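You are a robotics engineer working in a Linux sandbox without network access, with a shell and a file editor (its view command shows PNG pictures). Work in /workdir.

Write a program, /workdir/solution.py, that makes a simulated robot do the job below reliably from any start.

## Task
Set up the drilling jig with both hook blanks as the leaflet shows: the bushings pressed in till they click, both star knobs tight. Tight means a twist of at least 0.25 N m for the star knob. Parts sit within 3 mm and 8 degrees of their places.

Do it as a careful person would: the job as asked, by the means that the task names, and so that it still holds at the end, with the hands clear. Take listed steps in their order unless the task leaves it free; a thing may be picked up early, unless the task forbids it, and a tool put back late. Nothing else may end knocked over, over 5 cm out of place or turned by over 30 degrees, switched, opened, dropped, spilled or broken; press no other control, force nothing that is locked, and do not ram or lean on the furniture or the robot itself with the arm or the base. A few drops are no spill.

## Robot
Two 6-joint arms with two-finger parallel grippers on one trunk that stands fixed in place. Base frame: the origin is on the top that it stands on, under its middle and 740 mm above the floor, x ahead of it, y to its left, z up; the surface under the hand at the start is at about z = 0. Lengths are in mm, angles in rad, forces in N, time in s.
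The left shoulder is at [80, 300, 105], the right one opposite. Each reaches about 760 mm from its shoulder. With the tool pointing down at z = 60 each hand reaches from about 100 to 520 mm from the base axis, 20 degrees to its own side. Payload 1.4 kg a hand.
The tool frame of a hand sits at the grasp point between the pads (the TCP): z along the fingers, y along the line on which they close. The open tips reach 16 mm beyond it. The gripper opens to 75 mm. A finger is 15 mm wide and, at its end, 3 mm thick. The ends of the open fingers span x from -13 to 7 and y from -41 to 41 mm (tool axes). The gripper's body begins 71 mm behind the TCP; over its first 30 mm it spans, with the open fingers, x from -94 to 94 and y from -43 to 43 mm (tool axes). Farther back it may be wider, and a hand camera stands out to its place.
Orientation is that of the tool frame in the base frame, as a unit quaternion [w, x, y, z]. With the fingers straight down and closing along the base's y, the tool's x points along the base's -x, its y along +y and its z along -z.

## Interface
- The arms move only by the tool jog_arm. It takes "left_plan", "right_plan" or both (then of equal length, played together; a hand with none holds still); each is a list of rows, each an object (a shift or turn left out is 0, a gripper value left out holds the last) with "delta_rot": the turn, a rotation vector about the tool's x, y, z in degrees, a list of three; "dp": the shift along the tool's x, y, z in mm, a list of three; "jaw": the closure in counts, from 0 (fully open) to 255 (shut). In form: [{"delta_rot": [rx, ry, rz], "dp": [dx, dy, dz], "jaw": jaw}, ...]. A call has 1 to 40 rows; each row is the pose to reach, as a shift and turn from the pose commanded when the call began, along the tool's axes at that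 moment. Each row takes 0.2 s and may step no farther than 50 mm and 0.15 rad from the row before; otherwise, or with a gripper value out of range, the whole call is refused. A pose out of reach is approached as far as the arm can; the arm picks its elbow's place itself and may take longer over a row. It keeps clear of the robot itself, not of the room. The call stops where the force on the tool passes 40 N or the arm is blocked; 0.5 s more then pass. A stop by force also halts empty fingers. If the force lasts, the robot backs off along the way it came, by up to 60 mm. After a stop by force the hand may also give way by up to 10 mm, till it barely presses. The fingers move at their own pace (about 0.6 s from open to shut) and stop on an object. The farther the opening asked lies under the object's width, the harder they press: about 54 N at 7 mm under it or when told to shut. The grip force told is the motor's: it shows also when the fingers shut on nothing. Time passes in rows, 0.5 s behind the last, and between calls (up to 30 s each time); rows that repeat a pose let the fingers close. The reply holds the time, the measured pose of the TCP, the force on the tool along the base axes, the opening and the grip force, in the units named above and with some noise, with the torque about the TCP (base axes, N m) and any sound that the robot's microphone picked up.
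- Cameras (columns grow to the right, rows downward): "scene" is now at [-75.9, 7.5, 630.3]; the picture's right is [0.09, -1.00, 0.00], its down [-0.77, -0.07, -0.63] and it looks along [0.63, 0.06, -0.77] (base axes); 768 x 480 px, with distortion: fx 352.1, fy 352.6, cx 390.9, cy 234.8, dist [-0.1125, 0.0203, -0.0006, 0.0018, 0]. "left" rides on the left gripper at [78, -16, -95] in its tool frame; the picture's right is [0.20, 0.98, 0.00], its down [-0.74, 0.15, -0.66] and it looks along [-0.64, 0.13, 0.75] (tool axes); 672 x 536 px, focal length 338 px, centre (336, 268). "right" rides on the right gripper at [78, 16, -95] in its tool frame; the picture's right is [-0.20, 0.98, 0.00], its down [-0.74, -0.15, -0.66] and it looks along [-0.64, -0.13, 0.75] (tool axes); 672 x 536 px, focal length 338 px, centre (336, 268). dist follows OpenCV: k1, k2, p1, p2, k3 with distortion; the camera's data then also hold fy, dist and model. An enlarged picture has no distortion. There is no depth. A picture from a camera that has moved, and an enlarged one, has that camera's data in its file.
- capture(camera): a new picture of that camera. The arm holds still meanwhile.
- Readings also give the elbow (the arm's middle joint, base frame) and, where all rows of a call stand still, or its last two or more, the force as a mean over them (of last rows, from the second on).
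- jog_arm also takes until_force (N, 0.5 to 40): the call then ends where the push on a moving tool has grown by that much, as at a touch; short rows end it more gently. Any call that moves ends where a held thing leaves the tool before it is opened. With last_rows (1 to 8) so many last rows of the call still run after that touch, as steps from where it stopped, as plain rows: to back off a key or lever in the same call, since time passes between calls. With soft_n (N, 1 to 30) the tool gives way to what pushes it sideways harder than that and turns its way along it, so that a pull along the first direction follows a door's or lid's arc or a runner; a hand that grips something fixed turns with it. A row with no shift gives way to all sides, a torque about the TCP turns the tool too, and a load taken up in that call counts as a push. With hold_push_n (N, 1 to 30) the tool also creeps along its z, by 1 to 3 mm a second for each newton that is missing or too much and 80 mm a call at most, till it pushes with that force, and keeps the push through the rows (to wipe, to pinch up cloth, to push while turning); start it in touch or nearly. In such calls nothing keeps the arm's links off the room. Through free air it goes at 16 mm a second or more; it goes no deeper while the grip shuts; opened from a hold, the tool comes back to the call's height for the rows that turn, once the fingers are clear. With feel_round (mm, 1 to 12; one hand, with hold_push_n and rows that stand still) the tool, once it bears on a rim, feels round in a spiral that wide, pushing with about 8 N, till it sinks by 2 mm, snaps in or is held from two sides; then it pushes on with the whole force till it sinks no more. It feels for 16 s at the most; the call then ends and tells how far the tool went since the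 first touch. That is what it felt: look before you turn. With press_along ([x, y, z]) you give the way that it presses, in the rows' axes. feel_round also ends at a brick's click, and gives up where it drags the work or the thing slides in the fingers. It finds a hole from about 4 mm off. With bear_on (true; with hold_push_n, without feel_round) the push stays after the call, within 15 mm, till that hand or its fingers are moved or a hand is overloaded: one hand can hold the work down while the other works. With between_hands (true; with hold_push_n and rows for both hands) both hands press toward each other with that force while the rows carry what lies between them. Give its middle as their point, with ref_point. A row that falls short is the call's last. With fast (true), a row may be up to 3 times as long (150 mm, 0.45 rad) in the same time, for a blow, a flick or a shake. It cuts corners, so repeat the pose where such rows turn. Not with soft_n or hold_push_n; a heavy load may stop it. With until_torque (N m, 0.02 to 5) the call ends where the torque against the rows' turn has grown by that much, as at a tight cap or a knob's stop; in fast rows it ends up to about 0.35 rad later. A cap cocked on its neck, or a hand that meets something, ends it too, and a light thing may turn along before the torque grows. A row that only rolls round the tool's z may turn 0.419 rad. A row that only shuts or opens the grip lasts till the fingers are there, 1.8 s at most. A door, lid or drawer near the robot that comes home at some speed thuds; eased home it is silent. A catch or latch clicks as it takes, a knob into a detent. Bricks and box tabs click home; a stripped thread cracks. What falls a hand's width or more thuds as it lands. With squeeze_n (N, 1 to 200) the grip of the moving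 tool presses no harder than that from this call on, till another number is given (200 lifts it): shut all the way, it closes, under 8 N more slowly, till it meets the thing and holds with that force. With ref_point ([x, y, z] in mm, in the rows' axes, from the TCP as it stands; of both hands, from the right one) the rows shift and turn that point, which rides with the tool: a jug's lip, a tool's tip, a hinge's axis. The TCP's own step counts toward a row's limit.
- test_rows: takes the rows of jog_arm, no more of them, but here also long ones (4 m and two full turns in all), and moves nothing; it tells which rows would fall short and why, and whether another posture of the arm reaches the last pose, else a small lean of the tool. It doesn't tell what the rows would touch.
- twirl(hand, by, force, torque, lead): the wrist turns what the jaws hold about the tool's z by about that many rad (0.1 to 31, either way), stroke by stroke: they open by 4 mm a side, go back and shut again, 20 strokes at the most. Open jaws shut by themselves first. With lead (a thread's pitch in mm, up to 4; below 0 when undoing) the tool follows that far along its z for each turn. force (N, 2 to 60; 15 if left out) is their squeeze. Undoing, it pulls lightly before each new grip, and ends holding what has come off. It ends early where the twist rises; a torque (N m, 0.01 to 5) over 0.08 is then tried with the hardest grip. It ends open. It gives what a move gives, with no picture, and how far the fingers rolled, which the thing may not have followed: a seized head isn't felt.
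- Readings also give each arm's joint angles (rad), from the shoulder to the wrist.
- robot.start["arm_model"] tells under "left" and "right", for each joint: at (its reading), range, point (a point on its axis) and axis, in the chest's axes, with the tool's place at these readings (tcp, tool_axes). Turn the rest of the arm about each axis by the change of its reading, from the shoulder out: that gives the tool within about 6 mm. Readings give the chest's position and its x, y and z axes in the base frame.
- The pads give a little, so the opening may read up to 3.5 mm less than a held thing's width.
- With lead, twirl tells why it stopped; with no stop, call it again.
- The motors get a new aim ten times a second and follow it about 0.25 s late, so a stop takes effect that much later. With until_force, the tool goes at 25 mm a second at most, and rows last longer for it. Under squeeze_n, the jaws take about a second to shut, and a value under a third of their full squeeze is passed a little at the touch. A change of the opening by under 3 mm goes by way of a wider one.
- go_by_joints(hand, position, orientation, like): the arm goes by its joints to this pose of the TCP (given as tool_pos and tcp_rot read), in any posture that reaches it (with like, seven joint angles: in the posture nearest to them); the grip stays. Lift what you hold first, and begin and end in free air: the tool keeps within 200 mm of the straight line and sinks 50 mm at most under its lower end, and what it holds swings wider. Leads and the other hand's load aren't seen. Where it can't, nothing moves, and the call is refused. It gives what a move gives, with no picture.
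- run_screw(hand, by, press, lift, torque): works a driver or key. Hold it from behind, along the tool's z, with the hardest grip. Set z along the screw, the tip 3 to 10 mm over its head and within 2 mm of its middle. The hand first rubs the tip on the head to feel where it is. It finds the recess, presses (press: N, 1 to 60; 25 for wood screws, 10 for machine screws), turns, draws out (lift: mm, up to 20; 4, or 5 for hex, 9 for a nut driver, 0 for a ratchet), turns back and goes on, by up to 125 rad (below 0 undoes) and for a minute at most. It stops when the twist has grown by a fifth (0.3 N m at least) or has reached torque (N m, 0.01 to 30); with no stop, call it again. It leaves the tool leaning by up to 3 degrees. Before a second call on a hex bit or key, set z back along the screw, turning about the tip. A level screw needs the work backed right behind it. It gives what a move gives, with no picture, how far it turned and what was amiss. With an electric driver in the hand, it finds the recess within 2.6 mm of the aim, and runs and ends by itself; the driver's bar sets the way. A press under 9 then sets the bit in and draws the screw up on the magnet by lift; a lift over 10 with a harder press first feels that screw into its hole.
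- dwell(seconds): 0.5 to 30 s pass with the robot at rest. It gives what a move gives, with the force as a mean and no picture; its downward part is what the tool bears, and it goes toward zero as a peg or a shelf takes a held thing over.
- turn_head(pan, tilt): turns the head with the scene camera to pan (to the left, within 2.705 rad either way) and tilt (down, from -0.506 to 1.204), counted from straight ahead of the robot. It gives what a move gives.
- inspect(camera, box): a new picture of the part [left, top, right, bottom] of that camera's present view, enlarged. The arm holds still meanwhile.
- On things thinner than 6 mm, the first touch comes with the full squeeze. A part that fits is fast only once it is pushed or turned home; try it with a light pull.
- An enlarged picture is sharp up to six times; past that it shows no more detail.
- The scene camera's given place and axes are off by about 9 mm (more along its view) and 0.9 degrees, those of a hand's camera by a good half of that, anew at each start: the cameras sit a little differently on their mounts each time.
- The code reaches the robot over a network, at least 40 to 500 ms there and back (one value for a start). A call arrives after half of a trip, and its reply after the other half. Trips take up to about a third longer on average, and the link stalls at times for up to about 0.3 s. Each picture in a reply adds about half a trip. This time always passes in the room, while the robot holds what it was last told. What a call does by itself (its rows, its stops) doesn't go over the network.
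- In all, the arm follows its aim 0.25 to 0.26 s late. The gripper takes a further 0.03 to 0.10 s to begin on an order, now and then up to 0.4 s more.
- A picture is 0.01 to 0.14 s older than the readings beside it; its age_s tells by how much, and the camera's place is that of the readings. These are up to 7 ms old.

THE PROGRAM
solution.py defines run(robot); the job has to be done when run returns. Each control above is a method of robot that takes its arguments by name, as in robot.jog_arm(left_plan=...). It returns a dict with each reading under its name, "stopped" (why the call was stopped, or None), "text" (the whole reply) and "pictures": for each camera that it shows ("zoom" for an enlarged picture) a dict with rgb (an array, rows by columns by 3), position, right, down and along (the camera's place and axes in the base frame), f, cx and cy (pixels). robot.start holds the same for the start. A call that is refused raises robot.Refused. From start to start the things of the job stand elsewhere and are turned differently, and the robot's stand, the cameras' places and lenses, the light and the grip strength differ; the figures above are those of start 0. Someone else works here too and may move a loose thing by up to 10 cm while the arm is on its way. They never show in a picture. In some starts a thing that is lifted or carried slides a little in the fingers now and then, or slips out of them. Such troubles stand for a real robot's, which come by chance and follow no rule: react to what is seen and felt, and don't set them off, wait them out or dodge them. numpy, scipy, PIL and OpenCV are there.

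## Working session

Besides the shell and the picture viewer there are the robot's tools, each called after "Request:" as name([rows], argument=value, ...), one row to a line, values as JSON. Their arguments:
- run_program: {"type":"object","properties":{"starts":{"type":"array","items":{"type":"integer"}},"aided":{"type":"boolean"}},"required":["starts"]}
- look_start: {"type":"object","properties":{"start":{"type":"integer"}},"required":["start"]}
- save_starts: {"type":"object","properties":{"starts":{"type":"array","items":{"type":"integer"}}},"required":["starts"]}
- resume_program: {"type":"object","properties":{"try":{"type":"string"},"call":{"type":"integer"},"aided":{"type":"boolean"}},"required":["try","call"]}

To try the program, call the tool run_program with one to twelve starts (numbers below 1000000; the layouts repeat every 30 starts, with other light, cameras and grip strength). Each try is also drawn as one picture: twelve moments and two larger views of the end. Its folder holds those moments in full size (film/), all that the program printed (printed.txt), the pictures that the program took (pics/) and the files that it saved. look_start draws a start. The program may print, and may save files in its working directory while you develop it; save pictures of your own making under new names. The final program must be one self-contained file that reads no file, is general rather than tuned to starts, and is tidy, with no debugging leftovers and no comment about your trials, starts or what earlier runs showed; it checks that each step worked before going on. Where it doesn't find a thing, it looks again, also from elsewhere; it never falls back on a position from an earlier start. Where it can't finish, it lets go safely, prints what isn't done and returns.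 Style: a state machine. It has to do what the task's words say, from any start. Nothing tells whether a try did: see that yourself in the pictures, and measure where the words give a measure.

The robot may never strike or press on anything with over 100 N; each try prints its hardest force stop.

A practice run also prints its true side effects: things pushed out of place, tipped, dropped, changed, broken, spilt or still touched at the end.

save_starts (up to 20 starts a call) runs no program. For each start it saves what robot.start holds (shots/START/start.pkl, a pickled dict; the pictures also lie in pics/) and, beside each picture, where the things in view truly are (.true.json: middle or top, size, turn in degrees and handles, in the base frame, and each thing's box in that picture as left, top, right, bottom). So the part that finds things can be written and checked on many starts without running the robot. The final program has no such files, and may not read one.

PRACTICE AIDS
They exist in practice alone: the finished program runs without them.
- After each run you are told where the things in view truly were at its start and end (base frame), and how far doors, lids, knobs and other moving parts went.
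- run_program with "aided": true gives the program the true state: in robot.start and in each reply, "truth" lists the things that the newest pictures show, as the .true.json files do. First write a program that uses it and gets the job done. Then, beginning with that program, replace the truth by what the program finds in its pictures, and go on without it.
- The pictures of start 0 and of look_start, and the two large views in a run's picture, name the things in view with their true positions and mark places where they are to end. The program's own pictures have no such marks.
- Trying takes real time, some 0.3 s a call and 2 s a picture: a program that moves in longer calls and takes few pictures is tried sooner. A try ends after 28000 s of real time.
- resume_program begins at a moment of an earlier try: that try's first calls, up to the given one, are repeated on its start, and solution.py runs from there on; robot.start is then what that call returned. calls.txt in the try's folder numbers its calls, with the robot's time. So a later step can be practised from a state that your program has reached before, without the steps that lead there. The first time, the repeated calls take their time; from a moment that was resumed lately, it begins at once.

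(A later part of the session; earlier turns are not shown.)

```bash
cd /workdir; cat src/g_plan.py
```

```text
# ---------------------------------------------------------------------------
# Planning: which arm takes a part by which grip, and where it is put down on
# the way if no single grip brings it to its seat
# ---------------------------------------------------------------------------

Goal = enum.Enum('Goal', 'SEAT GROUND HAND')
STAND_OFF = 70.0    # how far a hand keeps back from a part in the other hand, before and after its grip


@dataclass
class Transfer:
    arm: Arm
    pinch: Pinch
    pick: np.ndarray    # poses of the tool
    put: np.ndarray
    goal: Goal
    skew: float = 0.0   # by how much the shutting fingers have to turn the part square

    @property
    def opening(self):
        return self.pinch.opening(self.skew)


class Planner:
    RELAY_COST = 12.0
    SKEWS = np.array([0, 15, -15, 30, -30]) * DEG

    def __init__(self, world, arms, part, seat):
        self.arms, self.part, self.kind = arms, part, part.kind
        self.terrain = world.terrain(without=part)
        self.trunk = np.array([thing.pose[:2, 3] for thing in world.things.values() if thing.shape in (POST, PEDESTAL)])
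        self.tools = np.array([grip.tool for grip in self.kind.grips])
        self.costs = np.array([grip.cost for grip in self.kind.grips])
        fit = np.array([not grip.pinch.cost and -grip.tool[2, 2] > math.cos(31 * DEG) for grip in self.kind.grips])
        costs, self.puts = self.holds(shift(z=seat.let_go) @ world.seat_pose(seat), seat.entry + 6 - seat.let_go)
        self.onward = np.where(fit, costs, math.inf)
        self.final = np.isfinite(self.onward)
        self.has_relays, self.choices = False, 0

    def holds(self, T, rise=None, skew=0.0):
        """For each arm and grip: what it costs to hold the part at T and a little higher, and the tool's pose."""
        rise = rise or self.kind.clearance(T)
        tools = (T @ self.kind.twins)[:, None] @ (self.tools @ turn(Z, skew))
        openings = np.array([grip.pinch.opening(skew) for grip in self.kind.grips])
        steep, askew = -tools[..., 2, 2], np.abs(tools[..., 2, 1])
        usable = (steep > 0.6) & (askew < 0.55) & ((openings < FULL_OPENING) | (skew == 0))
        upright = np.where(usable, self.costs + 9 * (1 - steep) + 12 * askew ** 2, math.inf)
        costs = np.array([upright] * len(self.arms))
        for arm, cost in zip(self.arms, costs):
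            for opening in np.unique(openings):
                live = np.isfinite(cost) & (openings == opening)
                cost[live] += self.strain(arm, tools[live], rise, opening)
        twin, grips = costs.argmin(1), np.arange(len(self.tools))
        return costs.min(1), tools[twin, grips]

    def strain(self, arm, tools, rise, opening):
        q = arm.solve(tools)
        higher = arm.solve(shift(z=rise) @ tools)
        free, clear = (np.minimum(measure(q), measure(higher)) for measure in (arm.slack, arm.body_room))
        cost = 3 * np.maximum(1 - free / 0.3, 0) ** 2 + 0.15 * np.maximum(NEAR_TRUNK - clear, 0) + 0.05 * np.abs(q[:, 5])
        cost[(free < 0.07) | (clear < 3)] = math.inf
        for mishap in arm.mishaps:
            distance, angle = gap(tools, mishap)
            cost += 8 * np.exp(-(distance / 40) ** 2 - (angle / (20 * DEG)) ** 2)
        for margins, penalty in ((TIGHT, math.inf), (EASY, 2.0)):
            live = np.isfinite(cost)
            cost[live] += np.where(arm.room(self.terrain, q[live], opening, margins) < 0, penalty, 0)
        return cost

    def strain_with_stand_off(self, arm, tools):
        strains = [self.strain(arm, tools.reshape(-1, 4, 4) @ shift(z=-back), 0, FULL_OPENING) for back in (0, STAND_OFF)]
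        return np.max(strains, 0).reshape(tools.shape[:-2])

    def pointing(self, point, distance, opening, leans):
        """The arm and the pose of its tool that best point the fingers at a point from a distance."""
        leaned = turn(Y, math.pi + np.array(leans) * DEG) @ shift(z=-distance)
        tools = (pose(point) @ turn(Z, LEANS[::2])[:, None] @ leaned).reshape(-1, 4, 4)
        costs = np.array([self.strain(arm, tools, 25, opening) for arm in self.arms]) + 20 * (1 + tools[:, 2, 2])
        if not np.isfinite(costs).any():
            raise NoWay(f'no hand can get over the {self.kind.name}')
        arm, best = np.unravel_index(costs.argmin(), costs.shape)
        return self.arms[arm], tools[best]

    def resting_places(self):
        """Poses on free, level ground, or on a free pair of rails, in which the part would stay."""
        kind, upright = self.kind, self.part.pose[2, 2] > 0.3
        for x, y in lattice((-200, -330), (100, 330), 55):
            for number, rest in enumerate(kind.rests[:1] if upright else kind.rests):
                for yaw in [0] if kind.round and number == 0 else range(0, 360, 30):
                    T = shift(x, y) @ turn(Z, yaw * DEG) @ rest
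                    ground = self.terrain.height(apply(T, kind.bulk * (0.6 if kind.long else 1.2))).min()
                    if ground < BOARD_TOP + 1 and self.terrain.height(apply(T, kind.bulk), 18).max() < ground + 1:
                        yield shift(z=ground - kind.lowest(T)) @ T
        for y, yaw in itertools.product(RAILS_Y if kind.long else (), (0, 180)):
            T = shift(0, y, RAIL_TOP + kind.size[Z] / 2) @ turn(Z, yaw * DEG)
            if self.terrain.height(apply(T, kind.bulk), 8).max() < RAIL_TOP + 1:
                yield T

    def disloyalty(self, arm, picks, earlier):
        """A cost for changing an earlier choice, which grows each time."""
        if not earlier:
            return 0.0
        return 2 * self.choices ** 2 * (np.minimum(gap(picks, earlier.pick)[1], 0.6) if arm is earlier.arm else 1)

    def exposure(self, places):
        """A cost for lying near the robot's trunk, where a part that gets moved may end out of reach."""
        return 0.06 * np.maximum(250 - norm(places[:, None, :2, 3] - self.trunk, axis=-1).min(1), 0)

    def add_relays(self):
        """Work back from the seat, through the resting places, to the cost of going on with each grip."""
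        places = np.array([] if self.has_relays else list(self.resting_places()))
        self.has_relays = True
        if not len(places):
            return
        picks, tools = map(np.array, zip(*map(self.holds, places)))
        # A part that is let go a little askew still falls into its resting pose.
        index = np.arange(len(self.tools)).reshape(-1, len(LEANS))
        near = np.array([np.roll(index, steps, 1).ravel() for steps in (0, 1, -1, 2, -2)])
        options = picks[:, :, near] + np.array([0, 2, 2, 4, 4])[:, None]
        puts, leaned = options.min(2), near[options.argmin(2), np.arange(len(self.tools))]
        for _ in range(3):
            remainders = (picks + self.onward).min((1, 2)) + self.exposure(places) + self.RELAY_COST
            totals = puts + remainders[:, None, None]
            for arm, grip in np.argwhere(totals.min(0) < self.onward):
                place = totals[:, arm, grip].argmin()
                self.onward[arm, grip], self.final[arm, grip] = totals[place, arm, grip], False
                self.puts[arm, grip] = tools[place, arm, leaned[place, arm, grip]]

    def transfer(self, earlier=None):
        """The best next transfer, if there is any. If it is for the hand that hovers, the robot has allowed it."""
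        rise = shift(z=self.kind.clearance(self.part.pose))
        while (best := self.best_transfer(earlier)) and earlier and best.arm is earlier.arm:
            if all(best.arm.is_allowed(best.arm.solve(tool)) for tool in (best.pick, rise @ best.pick)):
                break
            best.arm.mishaps.append(best.pick)
        self.choices += 1
        return best

    def best_transfer(self, earlier):
        costs, picks = map(np.array, zip(*(self.holds(self.part.pose, skew=skew) for skew in self.SKEWS)))
        costs += 55 * np.abs(self.SKEWS)[:, None, None]
        for number, arm in enumerate(self.arms):
            costs[:, number] += self.disloyalty(arm, picks[:, number], earlier)
        overturned = self.kind.long and self.part.pose[2, 2] < 0.7
        if not overturned and (costs + self.onward).min() > self.RELAY_COST + 2:
            self.add_relays()
        costs += [0 if grip.pinch.cost else math.inf for grip in self.kind.grips] if overturned else self.onward
        if not np.isfinite(costs).any():
            return None
        skew, arm, grip = best = np.unravel_index(costs.argmin(), costs.shape)
        transfer = replace(self.going_on(arm, grip, picks[best]), skew=self.SKEWS[skew])
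        return replace(transfer, goal=Goal.HAND) if overturned else transfer

    def going_on(self, arm, grip, pick):
        """The transfer that begins with the arm and the grip of these numbers."""
        goal = Goal.SEAT if self.final[arm, grip] else Goal.GROUND
        return Transfer(self.arms[arm], self.kind.grips[grip].pinch, pick, self.puts[arm, grip], goal)

    def meeting(self, giver):
        """The tool's pose that offers the held part's face to the other hand, and that hand's transfer."""
        taker = next(arm for arm in self.arms if arm is not giver)
        middle = pose((giver.model.site[:3, 3] + taker.model.site[:3, 3]) / 2)
        places = middle @ np.array([shift(*offset) for offset in lattice((180, -50, 100), (280, 50, 100), 50)])
        facings = turn(Z, np.arange(-45, 46, 15) * DEG) @ turn(X, giver.side * 90 * DEG)
        offers = ((places[:, None] @ facings)[:, :, None] @ turn(Z, LEANS[::2])).reshape(-1, 4, 4)
        costs = self.strain_with_stand_off(giver, offers @ inv(giver.hold))
        costs[self.terrain.room(apply(offers, self.kind.bulk[::7]), 20, 20) < 0] = math.inf
        offers, costs = offers[np.argsort(costs)[:300]], np.sort(costs)[:300]
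        grips = np.flatnonzero((self.costs == 0) & (-self.tools[:, 2, 2] > 0.95))
        picks = (offers[:, None] @ self.kind.twins)[:, :, None] @ self.tools[grips]
        self.add_relays()
        costs = costs[:, None, None] + self.strain_with_stand_off(taker, picks) + self.onward[self.arms.index(taker), grips]
        if not np.isfinite(costs).any():
            raise NoWay(f'the hands cannot meet to turn the {self.kind.name} over')
        offer, _, grip = best = np.unravel_index(costs.argmin(), costs.shape)
        return offers[offer] @ inv(giver.hold), self.going_on(self.arms.index(taker), grips[grip], picks[best])

    def way_out(self, transfer):
        """The transfer, changed so that it ends with the held part put down nearby, or where it came from."""
        arm, kind = transfer.arm, self.kind
        tools = np.array([T @ kind.twins @ inv(arm.hold) for T in self.resting_places()]).reshape(-1, 4, 4)
        tools = tools[tools[:, 2, 2] < -0.5]
        distance, angle = gap(tools, arm.tool)
        costs = self.strain(arm, shift(z=2) @ tools, 30, transfer.opening) + self.exposure(tools @ arm.hold) + distance / 100 + angle
        return replace(transfer, put=tools[costs.argmin()] if np.isfinite(costs).any() else transfer.pick, goal=Goal.GROUND)


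STROKE_STEP = 7.5 * DEG
KNOB_OPENING = 54.0


def plan_stroke(arms, terrain, knob):
    """The arm and the grips, in the knob's frame, of the longest clockwise stroke. Earlier arms are preferred."""
    yaws = turn(Z, -np.arange(96) * STROKE_STEP)
    best, merit = None, 3
    for rank, arm in enumerate(arms):
        for grip in (grip for grip in KNOB.grips if grip.cost == 0 and -grip.tool[2, 2] > 0.9):
            q = arm.solve(knob @ yaws @ grip.tool)
            free = (arm.slack(q) > 0.08) & (arm.room(terrain, q, KNOB_OPENING, EASY) > 0)
            for start, end in np.flatnonzero(np.diff(np.r_[0, free, 0])).reshape(-1, 2):
                worth = end - start - 8 * rank - 30 * abs(grip.tool[2, 0])
                if worth > merit:
                    best, merit = (arm, (yaws @ grip.tool)[start:end]), worth
    if not best:
        raise Trouble('no arm can turn the knob')
    return best
```

```bash
cd /workdir; cat src/j_job.py
```

```text
# ---------------------------------------------------------------------------
# The job
# ---------------------------------------------------------------------------

State = enum.Enum('State', 'ORIENT SURVEY CHOOSE SEARCH EXAMINE APPROACH GRASP HAND_OVER CARRY SET_DOWN '
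                           'INSERT CHECK PRESS RUN_DOWN TIGHTEN RECOVER GIVE_UP FINISH END')

PATIENCE = 14       # how often a state may come up within one step of the leaflet
HEAD_POSES = ((0.0, 0.86), (0.2, 0.8), (-0.2, 0.8), (0.0, 0.95))
SPIRALS = ((3.0, 3), (3.8, 4), (4.6, 5), (5.6, 6))     # radius and rounds
ASTRAY = 7.0        # a part this far beside its seat is aimed anew
TIGHT_TWIST = 0.55  # as read, which leaves room for the joints' friction in the reading


def vantage(arm, bearing, radius, height, spin):
    """A posture with the fingers down, given from the arm's pedestal."""
    foot = pose(arm.model.site[:3, 3] * (1, 1, 0))
    return arm.above(foot @ turn(Z, bearing) @ shift(radius, 0, height) @ turn(Z, spin) @ turn(Y, 180 * DEG), 0)


def screwed(knob, angle):
    """The displacement of a knob that is turned down its stud by an angle, or by each of many."""
    spin = turn(Z, -angle)
    spin[..., Z, 3] = -LEAD * angle
    return pose(knob[:3, 3]) @ spin @ pose(-knob[:3, 3])


class Job:
    def __init__(self, robot):
        self.link, self.world = Link(robot), World()
        self.arms = [Arm(self.link, 'left', 1), Arm(self.link, 'right', -1)]
        self.sight = Sight(self.link, self.world, self.arms)
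        self.seat = self.part = self.planner = self.transfer = self.arm = None
        self.oriented = False
        self.visits = Counter()

    def run(self, state=State.ORIENT):
        while state is not State.END:
            self.visits[state] += 1
            if self.visits[state] > PATIENCE:
                state = State.GIVE_UP
            try:
                state = getattr(self, state.name.lower())()
            except FAILURES as trouble:
                print(f'{state.name.lower()}: {trouble}')
                self.note_mishap(state)
                state = State.RECOVER

    # States

    def orient(self):
        """Find the board and the leaflet, and learn the errors of each arm."""
        for arm in self.arms:
            arm.follow([PARKED], jaw=FULL_OPENING)
        self.sight.locate_board(*HEAD_POSES[(self.visits[State.ORIENT] - 1) % len(HEAD_POSES)])
        for arm in self.arms:
            outward = self.world.things['base'].pose[:3, 3] - arm.model.site[:3, 3]
            for spin in (40 * DEG, -40 * DEG):
                arm.travel(vantage(arm, math.atan2(outward[Y], outward[X]), 240, 150, spin * arm.side), self.world.terrain())
                if not arm.model.sightings:
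                    self.sight.locate_fingers(arm)
                self.sight.look(arm)
            if not arm.model.sightings:
                raise Trouble(f'the {arm.name} camera does not show the board')
            self.park(arm)
        self.oriented = True
        return State.SURVEY

    def survey(self):
        """Look over the whole table for the loose parts."""
        self.use(None)
        self.sight.survey()
        return State.CHOOSE

    def choose(self):
        """Take the next seat of the leaflet, and a loose part and a grip for it.

        A pop is the sound of a bushing that leaves its catch, so the bushings then come up again.
        """
        if self.link.pops:
            self.link.pops = 0
            for seat in self.world.seats:
                if seat.kind is BUSHING:
                    seat.done = seat.fast = False
        self.seat = next((seat for seat in self.world.seats if not seat.done), None)
        if not self.seat:
            return State.TIGHTEN
        if self.seat.part:
            return State.RUN_DOWN if self.seat.kind is KNOB else State.PRESS
        parts = self.world.loose(self.seat.kind)
        if not parts:
            return State.SEARCH
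        if self.part not in parts:
            self.part = max(parts, key=lambda part: part.pose[Y, 3])
        self.planner = Planner(self.world, self.arms, self.part, self.seat)
        self.transfer = self.planner.transfer()
        return State.APPROACH if self.transfer else State.EXAMINE

    def search(self):
        """Look with the hands' cameras where the scene camera cannot see."""
        kind = self.seat.kind
        for radius, spins, bearings in ((190, (75, -75), (-35, 35)), (330, (0,), (-70, -35, 0, 35, 70))):
            for arm in self.arms[::-1]:
                self.use(arm)
                for bearing, spin in itertools.product(bearings, spins):
                    with contextlib.suppress(NoWay):
                        arm.travel(vantage(arm, bearing * DEG, radius, 190, spin * DEG), self.world.terrain())
                        self.sight.take_stock([self.sight.look(arm)], kind, arm)
                    if self.world.loose(kind):
                        return State.CHOOSE
        print(f'No {kind.name} is to be seen.')
        return State.SURVEY if self.visits[State.SEARCH] < 3 else State.GIVE_UP

    def examine(self):
        """Look closely, each time from another side, at a part for which no grip has been found."""
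        arm, tool = self.planner.pointing(self.part.pose[:3, 3], 110, FULL_OPENING, range(-45, 46, 15))
        arm.mishaps.append(tool)
        self.use(arm).travel(arm.solve(tool), self.world.terrain(), FULL_OPENING)
        self.sight.locate(arm, self.part)
        return State.CHOOSE

    def approach(self):
        """Hover over the part and locate it closely; the best grip may then be another."""
        part, earlier = self.part, self.transfer
        arm = self.use(earlier.arm)
        arm.travel(arm.above(earlier.pick, part.kind.clearance(part.pose) + 35), self.world.terrain(), earlier.opening)
        self.sight.locate(arm, part)
        if self.part_sits():
            return State.CHECK
        self.transfer = self.planner.transfer(earlier)
        if not self.transfer:
            return State.EXAMINE
        distance, angle = gap(self.transfer.pick, earlier.pick)
        same = self.transfer.arm is arm and self.transfer.opening == earlier.opening
        return State.GRASP if same and distance < 20 and angle < 25 * DEG else State.APPROACH

    def grasp(self):
        """Go down to the part, shut the fingers on it and lift it."""
        arm, part = self.arm, self.part
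        rise, on_part = part.kind.clearance(part.pose), inv(part.pose) @ self.transfer.pick
        arm.glide(withdrawn(self.transfer.pick, rise))
        slant = 0.2 if np.abs(part.pose[Z, :3]).max() > 0.9999 else 2
        if not self.sight.refit(arm, self.sight.close_up(arm, part), part, (2, 2, 0.3 + slant / 3, slant, slant, 2)):
            return State.APPROACH
        pick = part.pose @ on_part
        arm.settle(withdrawn(pick, rise), 3)
        if arm.glide(pick, pace=8, may_touch=True, until_force=14) and gap(arm.tool, pick)[0] > 4:
            raise Trouble(f'the fingers met something on their way to the {part.kind.name}')
        arm.settle(pick, 1.5)
        arm.set_jaw(0)
        if not self.grips_part():
            raise Trouble(f'the fingers shut to {arm.width:.1f} mm on the {part.kind.name}')
        arm.held, arm.hold = part, turn(Z, self.transfer.skew) @ inv(arm.tool) @ part.pose
        arm.rise(max(rise, self.depth_of_part()), pace=12)
        self.sight.check_hold(arm)
        return State.HAND_OVER if self.transfer.goal is Goal.HAND else State.CARRY

    def hand_over(self):
        """Let the other hand take an overturned part by its face."""
        giver = self.arm
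        offer, transfer = self.planner.meeting(giver)
        giver.travel(giver.solve(offer), self.terrain_for(giver))
        self.sight.check_hold(giver)
        taker, on_part = transfer.arm, inv(offer @ giver.hold) @ transfer.pick
        taker.travel(taker.solve(transfer.pick @ shift(z=-STAND_OFF)), self.terrain_for(taker), FULL_OPENING)
        try:
            self.take_over(giver, transfer, on_part)
        finally:
            self.draw_back(giver if self.arm is taker else taker)
        self.sight.check_hold(taker)
        return State.CARRY

    def carry(self):
        """Bring the part over its seat, or over the place where it is to be put down."""
        arm, final = self.arm, self.transfer.goal is Goal.SEAT
        goal = self.over_seat(self.seat.entry + 6) if final else shift(z=15) @ self.transfer.put
        arm.travel(arm.above(goal, 8), self.world.terrain(without=self.part))
        arm.glide(goal, pace=10)
        return State.INSERT if final else State.SET_DOWN

    def set_down(self):
        """Put the part on the ground, to be taken up with another grip."""
        arm, part = self.arm, self.part
        self.sight.look(arm)
        self.sight.check_hold(arm)
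        drop = self.planner.terrain.room(apply(part.pose, part.kind.shape.vertices), 0, 0)
        arm.glide(shift(z=-drop) @ arm.tool, pace=5, may_touch=True, until_force=8)
        self.let_go()
        return State.CHOOSE

    def insert(self):
        """Feel the part into the mouth of its seat, and push it down."""
        arm, seat, part = self.arm, self.seat, self.part
        clicks = self.link.clicks
        self.aim()
        if not (self.find_mouth() and self.slide_down()):
            arm.rise(max(seat.entry - self.misfit(part.pose)[1], 0) + 8, pace=6)
            if self.visits[State.INSERT] % 4 == 0:
                raise Trouble(f'the {seat.name} does not go in from this grip')
            return State.INSERT
        if part.kind is BUSHING:
            seat.fast = self.click_home(clicks, (10,))
        if part.kind is KNOB:
            self.start_thread()
        self.let_go()
        return State.CHECK

    def check(self):
        """See whether the part sits in its seat."""
        arm, seat, part = self.arm, self.seat, self.part
        rest = seat.let_go if part.kind is KNOB else 0
        left_at, goal = part.pose, shift(z=rest) @ part.kind.nearest_twin(self.world.seat_pose(seat), part.pose)
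        part.pose = goal
        view = self.sight.look(arm)
        self.locate_jig(view)
        # A blank's outline tells little of its height, but one that is too high would seem to lie aside.
        doubt = (2, 2, 0.3, 0.5, 0.5, 2) if part.kind is BLANK else (1.5, 1.5, 2.5, 2, 2, 2)
        seen = self.sight.refit(arm, view if part.kind.long else self.sight.close_up(arm, part), part, doubt)
        if not (seat.fast or seen and self.part_sits()):
            part.pose = part.pose if seen else left_at
            self.sight.locate(arm, part)
            if not self.part_sits():
                print(f'The {seat.name} is not in its place yet.')
                return State.CHOOSE
        above = self.misfit(part.pose)[1]
        part.pose = pose((*part.pose[:2, 3], goal[Z, 3])) @ turn(Z, heading(part.pose))
        seat.part = part
        # A bushing that stays flush under the fingertips' push has clicked unheard.
        presses = self.visits[State.PRESS]
        if part.kind is KNOB or part.kind is BUSHING and not seat.fast and not (presses and above < min(presses, 2.5)):
            return State.CHOOSE
        return self.step_done()

    def press(self):
        """Push a bushing home with the shut fingertips."""
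        seat, part = self.seat, self.seat.part
        self.part, self.planner = part, Planner(self.world, self.arms, part, seat)
        arm, tool = self.planner.pointing(part.pose[:3, 3] + UP * part.kind.size[Z] / 2, TIP, 0, range(-24, 25, 8))
        tool = tool @ shift(-1)
        self.use(arm).travel(arm.above(tool, 25), self.world.terrain(), 0)
        self.sight.look(arm)
        arm.glide(shift(z=6) @ tool, pace=8)
        arm.settle(shift(z=6) @ tool, 1)
        clicks = self.link.clicks
        seat.fast = self.click_home(clicks, (4, 10, 18, 28))
        arm.rise(30, pace=10)
        arm.set_jaw(FULL_OPENING / 2)
        seat.part = None
        return State.CHECK

    def run_down(self):
        """Screw a knob down to just over the bar, which would tip if only one knob bore on it."""
        self.wind(self.seat, max(self.height_of(self.seat) - 0.9, 0.2))
        return self.step_done() if self.height_of(self.seat) < 3.5 else State.RUN_DOWN

    def tighten(self):
        """Tighten the knobs in turn, till neither gives any more."""
        knobs = [seat for seat in self.world.seats[::-1] if seat.kind is KNOB]
        self.seat = next((seat for seat in knobs if not seat.fast), None)
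        if not self.seat:
            return State.FINISH
        angle, tight = self.wind(self.seat, max(self.height_of(self.seat), 0) + 2.5, home=True)
        if angle > 0.6:
            for seat in knobs:
                seat.fast = False
        self.seat.fast = tight and self.height_of(self.seat) < 2.5
        return State.CHOOSE

    def recover(self):
        """Get the hand clear, put down what it holds, and look at the table anew."""
        if not self.oriented:
            return State.ORIENT
        arm = self.arm
        if arm and arm.held and self.grips_part():
            self.use(arm).rise(max(self.depth_of_part(), 0), pace=8)
            self.transfer = self.planner.way_out(self.transfer)
            return State.CARRY
        if arm and arm.held:
            self.world.remove(arm.held)
            arm.held = None
        if arm:
            arm.set_jaw(min(max(arm.width + 12, 30), FULL_OPENING), may_touch=True)
            if arm.tool[Z, 3] < 110:
                arm.rise(25, pace=8, may_touch=True)
        return State.SURVEY

    def give_up(self):
        """Lower what is held till it touches, let go and draw back."""
        arm = self.arm
        with contextlib.suppress(*FAILURES):
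            if arm and arm.held:
                arm.glide(shift(z=-arm.held.kind.lowest(arm.held.pose)) @ arm.tool, pace=5, may_touch=True, until_force=10)
        with contextlib.suppress(*FAILURES):
            if arm and arm.held:
                self.let_go()
        return State.FINISH

    def finish(self):
        """Take the hands clear and report."""
        with contextlib.suppress(*FAILURES):
            self.use(None)
        undone = [f'the {seat.name} is not ' + ('in place' if not seat.part else 'tight' if seat.kind is KNOB else 'pressed home')
                  for seat in self.world.seats if not seat.done or seat.kind is KNOB and not seat.fast]
        print(f'Not done: {"; ".join(undone)}.' if undone else 'The jig is set up.')
        return State.END

    # Parts of the states

    def step_done(self):
        self.seat.done = True
        for record in (self.visits, self.sight.phantoms, *(arm.mishaps for arm in self.arms)):
            record.clear()
        return State.CHOOSE

    def note_mishap(self, state):
        """Make the next try differ from the one that failed."""
        if self.transfer and state in (State.APPROACH, State.GRASP, State.HAND_OVER):
            self.transfer.arm.mishaps.append(self.transfer.pick)
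        elif state in (State.CARRY, State.SET_DOWN, State.INSERT) and self.grips_part():
            self.arm.mishaps.append(self.transfer.put)
        elif state is State.RUN_DOWN and self.visits[state] % 3 == 0:
            self.seat.part = None

    def terrain_for(self, arm):
        """All that an arm may meet, the other arm included unless it is parked."""
        others = [other.limb_bodies() for other in self.arms if other is not arm and not other.parked]
        return self.world.terrain(arm.held, *others)

    def park(self, arm):
        if not arm.parked:
            arm.travel(PARKED, self.terrain_for(arm), jaw=FULL_OPENING)

    def use(self, arm):
        """Only one arm works at a time."""
        for other in self.arms:
            if other is not arm:
                self.park(other)
        self.arm = arm
        return arm

    def grips_part(self):
        return self.transfer.pinch.fits(self.arm.width)

    def depth_of_part(self):
        """How far the part has to rise to be clear of all that is round it."""
        return -self.planner.terrain.room(apply(self.part.pose, self.part.kind.bulk), 2, 8)

    def let_go(self):
        arm, part = self.arm, self.part
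        arm.held = None
        arm.set_jaw(self.transfer.opening)
        arm.rise(part.kind.clearance(part.pose), pace=10)
        arm.follow([arm.above(arm.tool, 20)])

    def take_over(self, giver, transfer, on_part):
        """Steer the other hand onto the offered part and shut it."""
        taker, part = transfer.arm, self.part
        for back, doubt in ((STAND_OFF / 2, (7, 7, 7, 3, 3, 3)), (0, (2, 2, 2, 1.5, 1.5, 1.5))):
            if not self.sight.refit(taker, self.sight.capture(taker), part, doubt):
                raise Trouble(f'the {part.kind.name} is not seen in the other hand')
            taker.glide(part.pose @ on_part @ shift(z=1.5 - back), pace=8)
        taker.set_jaw(0)
        if not transfer.pinch.fits(taker.width):
            raise Trouble(f'the fingers shut to {taker.width:.1f} mm on the {part.kind.name}')
        giver.held, taker.held, taker.hold = None, part, inv(taker.tool) @ part.pose
        self.arm, self.transfer = taker, replace(transfer, pick=transfer.put)

    def draw_back(self, arm):
        """Open a hand and take it away from the part that the other hand holds."""
        arm.set_jaw(FULL_OPENING, may_touch=True)
        ahead = apply(inv(arm.tool), self.part.pose[:3, 3])[Z]
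        arm.glide(arm.tool @ shift(z=min(ahead - STAND_OFF, 0)), pace=15, may_touch=True)
        self.park(arm)

    def over_seat(self, height):
        """The tool's pose that holds the part so high over its seat."""
        goal = self.part.kind.nearest_twin(self.world.seat_pose(self.seat), self.transfer.put @ self.arm.hold)
        return shift(z=height) @ goal @ inv(self.arm.hold)

    def misfit(self, T):
        """By how much a pose of the part lies, at most, beside and over its seat."""
        kind = self.part.kind
        miss = apply(T, kind.bulk) - apply(kind.nearest_twin(self.world.seat_pose(self.seat), T), kind.bulk)
        return norm(miss[:, :2], axis=1).max(), miss[:, Z].max()

    def part_sits(self):
        """Whether the part lies in its seat, if only loosely."""
        return np.all(np.less(self.misfit(self.part.pose), self.seat.leeway))

    def height_of(self, seat):
        return (seat.part.pose - self.world.seat_pose(seat))[Z, 3]

    def locate_jig(self, view):
        """The jig has some play in its cleats, and each part in the jig."""
        world, sideways = self.world, (0.7, 0.7, 0.02, 0.01, 0.01, 0.3)
        self.sight.refit(self.arm, view, world.things['base'], sideways, riders=world.seated())
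        if self.seat.host != 'base':
            self.sight.refit(self.arm, view, world.host(self.seat), sideways)

    def aim(self):
        """Steer the part close over its seat."""
        arm, seat = self.arm, self.seat
        for _ in range(3):
            arm.jog(arm.spiral(arm.tool, *SPIRALS[0]), may_touch=True)
            self.locate_jig(self.sight.look(arm))
            self.sight.check_hold(arm)
            goal = self.over_seat(seat.entry + 5)
            distance, angle = gap(goal, arm.tool)
            if distance < 5 and angle * self.part.kind.radius < 3:
                break
            arm.glide(goal, pace=8)

    def find_mouth(self):
        """Circle on the rim with a light touch, aiming anew after each spiral. Tells whether the part has entered."""
        arm, seat = self.arm, self.seat
        centre = self.over_seat(seat.entry + 1.5)
        for spiral in SPIRALS:
            arm.press(1.5, arm.spiral(centre, *spiral))
            borne = self.sight.borne_pose(arm)
            aside, above = self.misfit(borne)
            if aside > ASTRAY or above < seat.entry - 2.4:
                return aside <= ASTRAY
            move = self.part.kind.nearest_twin(self.world.seat_pose(seat), borne) @ inv(borne)
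            middle = borne[:3, 3]
            centre = about(middle, UP * heading(move), (apply(move, middle) - middle) * (1, 1, 0)) @ arm.tool
        return False

    def slide_down(self):
        """Push the part on, wriggling it past whatever it catches on. Tells whether it is near its place."""
        arm, seat, stalls, stalled = self.arm, self.seat, 0, False
        while stalls < 3:
            height, swing = arm.tool[Z, 3], (2 + stalls) * DEG if seat.kind.long else 0
            arm.press(1.5 if stalled else 4, arm.spiral(arm.tool, 2 + 1.5 * stalls, 2 + stalls, swing))
            stalled = height - arm.tool[Z, 3] < 1.5
            stalls += stalled
            if self.misfit(self.part.pose)[1] < seat.let_go + 2.5 + 2 * stalls:
                break
        aside, above = self.misfit(self.sight.borne_pose(arm))
        return aside < ASTRAY and above < min(seat.entry - 2.4, seat.let_go + 8)

    def click_home(self, clicks, forces):
        """Press ever harder till one more click is heard, then ease off. Tells whether it was heard."""
        arm = self.arm
        for force in forces:
            if self.link.clicks == clicks:
                arm.press(force, [arm.joints] * 6)
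        arm.press(1.5, [arm.joints] * 5)
        return self.link.clicks > clicks

    def start_thread(self):
        """Give the held knob its first turn, as far as the wrist allows."""
        arm = self.arm
        postures = arm.solve(screwed(self.part.pose, np.arange(1, 13) * STROKE_STEP) @ arm.tool)
        arm.jog(postures[np.cumprod(arm.slack(postures) > 0.06) > 0], may_touch=True, until_torque=0.35)

    def wind(self, seat, depth, home=False):
        """Screw a knob down by a depth, or till it resists. Tells how far it turned, and if it was turned home."""
        knob, terrain = seat.part, self.world.terrain(without=seat.part)
        arm, stroke = plan_stroke(sorted(self.arms, key=lambda arm: arm is not self.arm), terrain, knob.pose)
        self.use(arm).travel(arm.above(knob.pose @ stroke[0], 35), self.world.terrain(), KNOB_OPENING)
        self.locate_jig(self.sight.look(arm))
        knob.pose = pose((*self.world.seat_pose(seat)[:2, 3], knob.pose[Z, 3]), knob.pose[:3, :3])
        arm.glide(knob.pose @ stroke[0], pace=8)
        step = STROKE_STEP / 2 if home else STROKE_STEP
        wanted, turned, ended = depth / LEAD, 0.0, False
        for _ in range(40):
            arm.set_jaw(0)
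            if not 30 < arm.width < 44:
                raise Trouble(f'the fingers shut to {arm.width:.1f} mm on the {seat.name}')
            angles = np.arange(0, min((len(stroke) - 2) * STROKE_STEP, wanted - turned) + step, step)
            tools = screwed(knob.pose, angles) @ arm.tool
            if arm.jog(arm.solve(tools[1:]), may_touch=True, until_torque=0.4):
                ended = not home or self.strain_knob(knob)
            angle = angles[np.argmin(gap(tools, arm.tool)[1])]
            knob.pose, turned = shift(z=-LEAD * angle) @ knob.pose, turned + angle
            arm.set_jaw(KNOB_OPENING, may_touch=True)
            if ended or turned > wanted - step:
                break
            arm.jog(arm.solve(knob.pose @ stroke[:round(angle / STROKE_STEP) + 1:2])[::-1], fast=True)
        arm.rise(35, pace=12)
        self.sight.look(arm)
        if not self.sight.refit(arm, self.sight.close_up(arm, knob), knob, (0.7, 0.7, 2, 0.1, 0.1, 8), spins=KNOB.spins):
            raise Trouble(f'the {seat.name} is not seen on its stud')
        return turned, ended

    def strain_knob(self, knob):
        """Turn on by small steps, reading the twist at rest. Tells whether it has become tight."""
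        arm = self.arm
        for _ in range(10):
            posture = arm.solve(screwed(knob.pose, 0.03) @ arm.tool)
            if arm.twist > TIGHT_TWIST or arm.slack(posture) < 0.02:
                break
            arm.jog([posture], may_touch=True)
        return arm.twist > TIGHT_TWIST


def run(robot):
    Job(robot).run()
```

```bash
cd /workdir; cat src/f_arm.py
```

```text
# ---------------------------------------------------------------------------
# The arms: their kinematics, the errors of their readings, and their moves
# ---------------------------------------------------------------------------

LOWER = np.array([-2.583, -1.536, 0.5, -1.536, 0.035, -2.059])
UPPER = np.array([3.019, 2.059, 3.054, 1.536, 3.107, 2.059])
PARKED = np.array([0, -0.45, 1.2, 0, 90 * DEG, 0])
UPPER_ARM, FOREARM, FOREARM_RISE, KNUCKLE = 264.0, 245.0, 60.0, 74.0
WRIST_TO_TOOL = shift(-44, 0, -166.3) @ turn(Y, 180 * DEG)
FOREARM_POINTS = lattice((100, -40, -10), (285, 40, 95), 60)
KNUCKLE_POINTS = np.vstack([lattice((-40, -40, -105), (40, 40, 0), 55), lattice((72, -28, -104), (105, 28, -44), 33)])
# The robot keeps at least these spheres of the hand (centre, radius) off these upright axes (x, y, top).
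HAND_SPHERES = np.array([(-35, 0, -56, 129), (91, -17, -86, 68)], float)
NEAR_TRUNK = 55.0       # within so much more, it may hold the hand back too
TRUNK_AXES = np.array([(60, 300, 75), (60, -300, 75), (0, 0, 50)], float)
ROW_SHIFT, ROW_TURN = 44.0, 0.132

# Margins (sideways, below) for the fingertips, the fingers and all that is bulkier.
TIGHT = ((2, 0.8), (4, 2.5), (8, 5))
EASY = ((6, 0.8), (10, 5), (20, 14))
WIDE = ((14, 14), (14, 14), (20, 16))


def links(side, q):
    """The frames of the upper arm, forearm, knuckle and tool, from the arm's pedestal."""
    q = np.moveaxis(q, -1, 0)
    shoulder = turn(Z, -side * q[0]) @ shift(20) @ turn(Y, q[1])
    elbow = shoulder @ shift(z=UPPER_ARM) @ turn(Y, q[2] - 90 * DEG)
    knuckle = elbow @ shift(FOREARM, 0, FOREARM_RISE) @ turn(Y, q[3] - 90 * DEG)
    wrist = knuckle @ shift(z=-KNUCKLE) @ turn(X, side * (q[4] - 90 * DEG)) @ turn(Z, side * q[5])
    return shoulder, elbow, knuckle, wrist @ WRIST_TO_TOOL


def joints_for(side, tool):
    """The inverse of links; a pose that is too far gives an elbow beyond its limit."""
    wrist = tool @ inv(WRIST_TO_TOOL)
    x, y, z = np.moveaxis(wrist[..., :3, 3], -1, 0)
    swing = np.arctan2(y, x)
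    M = turn(Z, -swing) @ wrist
    pitch, spin = np.arctan2(M[..., 0, 2], M[..., 2, 2]), np.arctan2(M[..., 1, 0], M[..., 1, 1])
    roll = -np.arcsin(np.clip(M[..., 1, 2], -1, 1))
    out, up = np.hypot(x, y) - 20 + KNUCKLE * np.sin(pitch), z + KNUCKLE * np.cos(pitch)
    fore = math.hypot(FOREARM, FOREARM_RISE)
    bend = np.arccos(np.clip((out ** 2 + up ** 2 - UPPER_ARM ** 2 - fore ** 2) / (2 * UPPER_ARM * fore), -1, 1))
    lift = np.arctan2(out, up) - np.arctan2(fore * np.sin(bend), UPPER_ARM + fore * np.cos(bend))
    elbow = bend + math.atan2(FOREARM_RISE, FOREARM)
    return np.stack([-side * swing, lift, elbow, pitch + math.pi - lift - elbow, 90 * DEG + side * roll, side * spin], -1)


def withdrawn(tool, rise):
    """The tool raised between its own pads, so that they slide past what they flank."""
    way = UP - tool[:3, 1] * tool[2, 1]
    return pose(way * rise / way[2]) @ tool


def as_rows(steps):
    return [{'dp': T[:3, 3].tolist(), 'delta_rot': (rot_vector(T) / DEG).tolist()} for T in steps]


class Link:
    """Calls the robot and keeps its latest readings."""

    def __init__(self, robot):
        self.robot, self.readings = robot, dict(robot.start)
        self.clicks = self.pops = 0

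    def call(self, control, **arguments):
        try:
            reply = getattr(self.robot, control)(**arguments)
        except self.robot.Refused as refusal:
            raise Trouble(f'{control} was refused: {refusal}') from refusal
        self.readings.update(reply)
        heard = str(reply.get('heard'))
        self.clicks += 'snap' in heard or 'click' in heard
        self.pops += 'pop' in heard
        return reply

    def capture(self, camera):
        return self.call('capture', camera=camera)['pictures'][camera]

    def enlarge(self, camera, box):
        return self.call('inspect', camera=camera, box=[int(edge) for edge in box])['pictures']['zoom']


class Kinematics:
    """Where an arm's tool truly is, learnt from what its camera sees.

    The errors are a shift and a tilt of the pedestal and an offset of each joint.
    """

    DOUBT = np.r_[15, 15, 12, np.array([1.2, 1.2, 1.2, 0.5, 0.5, 2.8, 2.8, 2.8]) * DEG]
    SCATTER = np.repeat([0.7, 0.2 * DEG], 3)

    def __init__(self, side, site):
        self.side, self.site = side, site
        self.errors, self.covariance = np.zeros(11), np.diag(self.DOUBT ** 2)
        self.sightings = []

    def frames(self, q, errors=None):
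        errors = self.errors if errors is None else errors
        return [self._pedestal(errors) @ T for T in links(self.side, q + errors[5:])]

    def joints(self, tool):
        return joints_for(self.side, inv(self._pedestal(self.errors)) @ tool) - self.errors[5:]

    def doubt(self, q):
        """The standard error of the tool's pose, in mm and degrees."""
        rates = self._rates(q[None], self.frames(q[None])[-1])[1][0]
        return np.sqrt(np.diag(rates @ self.covariance @ rates.T) + 2 * self.SCATTER ** 2) / np.repeat([1, DEG], 3)

    def learn(self, q, tool, information):
        weight = information @ inv(np.eye(6) + np.diag(self.SCATTER ** 2) @ information)
        self.sightings = [s for s in self.sightings if np.abs(s[0] - q).max() > 0.08] + [(q, tool, weight)]
        joints, tools, weights = map(np.array, zip(*self.sightings))
        for attempt in range(5):
            misses, rates = self._rates(joints, tools)
            outlying = np.einsum('ni,nij,nj->n', misses, weights, misses) / 20 if attempt > 1 else np.zeros(len(joints))
            trusted = weights / (1 + outlying)[:, None, None]
            self.covariance = inv(np.einsum('nia,nij,njb->ab', rates, trusted, rates) + np.diag(self.DOUBT ** -2))
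            slope = np.einsum('nia,nij,nj->a', rates, trusted, misses) + self.errors / self.DOUBT ** 2
            self.errors = self.errors - self.covariance @ slope

    def _pedestal(self, errors):
        return self.site @ pose(errors[:3], rot_matrix((*errors[3:5], 0)))

    def _rates(self, joints, tools):
        def misses(errors):
            T = self.frames(joints, errors)[-1]
            return np.hstack([T[:, :3, 3] - tools[:, :3, 3], rot_vector(T @ inv(tools))])

        now = misses(self.errors)
        return now, np.stack([(misses(self.errors + 1e-5 * step) - now) / 1e-5 for step in np.eye(11)], -1)


class Arm:
    def __init__(self, link, name, side):
        self.link, self.name, self.side = link, name, side
        self.stand = shift(60, 300 * side, 105)
        self.model = Kinematics(side, self.stand)
        right, along = np.array([0.2028 * side, 0.9792, 0]), np.array([-0.643, 0.1332 * side, 0.7542])
        axes = Rotation.from_matrix(np.stack([right, np.cross(along, right), along], 1)).as_matrix()
        self.mount = pose((78, -16 * side, -95), axes)
        self.trim = np.eye(4)       # what the latest picture adds to the model, near where it was taken
        self.held, self.hold = None, None
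        self.mishaps = []           # poses of the tool at which something went wrong
        self.barred = []            # poses, as they are read, that the robot has found too near its trunk

    # State

    @property
    def reading(self):
        rotation = Rotation.from_quat(np.roll(self.link.readings[f'{self.name}_tcp_rot'], -1)).as_matrix()
        return inv(self.stand) @ pose(self.link.readings[f'{self.name}_tool_pos'], rotation)

    @property
    def joints(self):
        return joints_for(self.side, self.reading)

    @property
    def tool(self):
        return self.model.frames(self.joints)[-1] @ self.trim

    @property
    def width(self):
        return self.link.readings[f'{self.name}_gripper_width']

    @property
    def parked(self):
        return np.abs(self.joints - PARKED).max() < 0.1

    @property
    def twist(self):
        return abs(self.link.readings[f'{self.name}_torque'][Z])

    def solve(self, tool):
        return self.model.joints(tool @ inv(self.trim))

    def slack(self, q):
        """How far the tightest joint is from its limit, both as it is read and as it truly stands."""
        offsets = self.model.errors[5:]
        return np.minimum(q + np.minimum(offsets, 0) - LOWER, UPPER - q - np.maximum(offsets, 0)).min(-1)

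    def sighted(self, tool, information):
        self.model.learn(self.joints, tool, information)
        self.trim = inv(self.model.frames(self.joints)[-1]) @ tool

    def hand_bodies(self):
        fingers = {f'finger {s}': (FINGERS[s, s == self.side], self.tool @ shift(y=s * self.width / 2)) for s in BOTH}
        return {**fingers, 'finger root': (PALM, self.tool)}

    def limb_bodies(self, count=len(LIMBS)):
        return {f'{self.name} limb {k}': body for k, body in enumerate(zip(LIMBS[:count], self.model.frames(self.joints)))}

    def room(self, terrain, q, opening, margins, load=None):
        """By how much the arm clears the terrain and the robot's own body in each of these postures."""
        _, elbow, knuckle, tool = self.model.frames(q)
        tool = tool @ self.trim
        groups = [*zip([tool] * 3, hand_points(self.side, opening), margins),
                  (elbow, FOREARM_POINTS, margins[2]), (knuckle, KNUCKLE_POINTS, margins[2])]
        if load is not None:
            groups.append((tool, load, margins[0]))
        rooms = [terrain.room(apply(T, points), *margin) for T, points, margin in groups]
        return np.min([*rooms, self.body_room(q) - 2 * margins[0][0]], 0)

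    def body_room(self, q):
        """How far the hand is from where the robot would hold it back from its trunk."""
        tool = links(self.side, q)[-1]
        centres = apply(self.stand @ tool, HAND_SPHERES[:, :3] * (1, self.side, 1))[..., None, :]
        aside, over = norm(centres[..., :2] - TRUNK_AXES[:, :2], axis=-1), np.maximum(centres[..., Z] - TRUNK_AXES[:, Z], 0)
        room = (np.hypot(aside, over) - HAND_SPHERES[:, 3:]).min((-1, -2))
        for barred in self.barred:
            distance, angle = gap(tool, barred)
            room = np.where((distance < 10) & (angle < 0.1), np.minimum(room, 0), room)
        return room

    def is_allowed(self, *postures):
        """Whether the hand may take these postures; the robot is asked about the one nearest to its trunk.

        The other arm must be parked.
        """
        postures = np.array(postures)
        rooms = self.body_room(postures)
        if 0 < rooms.min() < NEAR_TRUNK:
            tool = links(self.side, postures[rooms.argmin()])[-1]
            inward = min(apply(inv(self.stand), TRUNK_AXES) - tool[:3, 3], key=norm)
            tool = pose(4 * inward / norm(inward)) @ tool
            reply = self.link.call('test_rows', **{f'{self.name}_plan': as_rows([inv(self.reading) @ tool])})
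            if 'no clear posture' in reply['text']:
                self.barred.append(tool)
                return False
        return rooms.min() > 0

    # Moves

    def jog(self, postures, jaw=None, may_touch=False, **guards):
        """Run through the postures, one row each. Tells whether the call was stopped."""
        origin, targets = self.reading, links(self.side, np.reshape(postures, (-1, 6)))[-1]
        while len(targets):
            steps = inv(origin) @ targets[:40]
            count = np.argmax(np.r_[gap(steps, np.eye(4))[1] > 2.9, True])
            rows = as_rows(steps[:count])
            if jaw is not None:
                rows[0]['jaw'] = round(255 * (1 - jaw / FULL_OPENING))
            reply = self.link.call('jog_arm', **{f'{self.name}_plan': rows}, **guards)
            if self.held:
                self.held.pose = self.tool @ self.hold
            if "robot's body" in reply['text']:
                self.barred.append(self.reading)
            origin, targets = targets[count - 1], targets[count:]
            stop = reply['stopped'] or 'out of reach' in reply['text'] and 'it fell short'
            # An arm that has arrived may still be told as blocked, if its joints are read far off.
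            if stop and not ('blocked' in stop and not len(targets) and gap(self.reading, origin)[0] < 6):
                if not may_touch:
                    raise Trouble(f'the {self.name} arm was stopped: {stop}')
                return True
        return False

    def glide(self, *goals, pace=30.0, **options):
        """Move the tool in straight lines, by at most so many mm a row."""
        tools = [self.tool]
        for goal in goals:
            distance, angle = gap(tools[-1], goal)
            tools.extend(between(tools[-1], goal, max(1, math.ceil(max(distance / pace, angle / 0.1)))))
        postures = self.solve(np.array(tools[1:]))
        if self.slack(postures).min() < min(0.012, self.slack(self.joints) - 0.005):
            raise NoWay(f'the {self.name} arm cannot reach there')
        return self.jog(postures, **options)

    def rise(self, height, **options):
        """Raise the tool between its own pads, leaning it no more than the joints' limits ask."""
        goal = withdrawn(self.tool, height)
        leans = sorted(lattice((-0.4, -0.4, -0.08), (0.4, 0.4, 0.08), 0.04), key=norm)
        goals = (about(goal[:3, 3], lean) @ goal for lean in leans)
        self.glide(next((T for T in goals if self.slack(self.solve(T)) > 0.03), goal), **options)

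    def settle(self, goal, within=0.4):
        """Make up for what friction has kept the arm short of its goal."""
        distance, angle = gap(self.tool, goal)
        if distance > within or angle > within * DEG:
            self.glide(goal, may_touch=True)

    def press(self, force, postures):
        """Bear straight down while running through the postures."""
        self.jog(postures, may_touch=True, hold_push_n=force, press_along=(-self.tool[2, :3]).tolist())

    def spiral(self, centre, radius, rounds, swing=0.0):
        """Postures that circle in to a pose, swinging to and fro about the upright if asked.

        They leave each joint in the middle of its friction and backlash.
        """
        radii = np.linspace(radius, 0.5, 6 * rounds)
        offsets = radii[:, None] * np.tile(ring(circle(1, count=6), 0), (rounds, 1))
        swings = swing * radii / radius * np.sin(np.arange(len(radii)) * 90 * DEG)
        tools = [about(centre[:3, 3], UP * angle, offset) @ centre for angle, offset in zip(swings, offsets)]
        return self.solve(np.array([*tools, centre]))

    def set_jaw(self, opening, **options):
        self.jog([self.joints], jaw=opening, **options)

    def above(self, tool, rise):
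        for q in self.postures_above(tool, rise):
            if self.is_allowed(q):
                return q
        raise NoWay(f'the {self.name} arm cannot reach there')

    def postures_above(self, tool, rise):
        """Reachable postures that much higher than the pose, the least changed first."""
        inward = (self.model.site[:3, 3] - tool[:3, 3]) * (1, 1, 0)
        inward /= norm(inward)
        changes = sorted(((lean, pull) for lean in (0, 8, 16, 24, 34, 46, -12, -24) for pull in (0, 30, 80, -40)),
                         key=lambda change: abs(change[0]) / 10 + abs(change[1]) / 20)
        q = self.solve(np.array([about(tool[:3, 3], np.cross(UP, inward) * lean * DEG, inward * pull + UP * rise) @ tool
                                 for lean, pull in changes]))
        return q[(self.slack(q) > 0.06) & (self.body_room(q) > 4)]

    def travel(self, goal, terrain, jaw=None):
        """Go to a posture, over whatever lies on the way."""
        opening = max(self.width, jaw or 0)
        load = apply(self.hold, self.held.kind.bulk) if self.held else None

        def room(a, b, margins):
            return self.room(terrain, np.linspace(a, b, 2 + int(np.abs(a - b).max() / 0.015)), opening, margins, load)

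        def ways_up(q):
            tool, ways = self.model.frames(q)[-1] @ self.trim, [q]
            floor = min(room(q, q, TIGHT)[0], 0) - 0.5
            for height in (110, 135, 165, 200, 250, 300):
                if height > tool[2, 3] + 10:
                    ways += [via for via in self.postures_above(tool, height - tool[2, 3])[:6] if room(q, via, TIGHT).min() > floor][:2]
            return ways

        start = self.joints
        ends = ways_up(goal)
        routes = [(start, up, *corner, down, goal) for up in ways_up(start) for down in ends
                  for corner in ([], [np.r_[down[0], up[1:]]], [np.r_[up[0], down[1:]]])]
        for route in sorted(routes, key=lambda way: np.sum(np.abs(np.diff(way, axis=0)).max(1) ** 0.9)):
            legs = list(zip(route[1:-2], route[2:-1]))
            if all(room(a, b, WIDE).min() > 0 for a, b in legs) and all(self.is_allowed(*np.linspace(*leg, 30)) for leg in legs):
                return self.follow(route[1:], jaw=jaw)
        raise NoWay(f'the {self.name} arm finds no clear way')

    def follow(self, route, **options):
        """Move the joints evenly from each posture of the route to the next."""
        postures = [self.joints]
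        for q in route:
            tools = links(self.side, np.linspace(postures[-1], q, 21))[-1]
            distance, angle = gap(tools[:-1], tools[1:])
            count = math.ceil(20 * max(distance.max() / ROW_SHIFT, angle.max() / ROW_TURN) - 0.01)
            postures.extend(np.linspace(postures[-1], q, count + 1)[1:])
        if np.abs(route[-1] - postures[0]).max() > 0.3:
            self.trim = np.eye(4)
        self.jog(postures[1:] or postures, **options)
```

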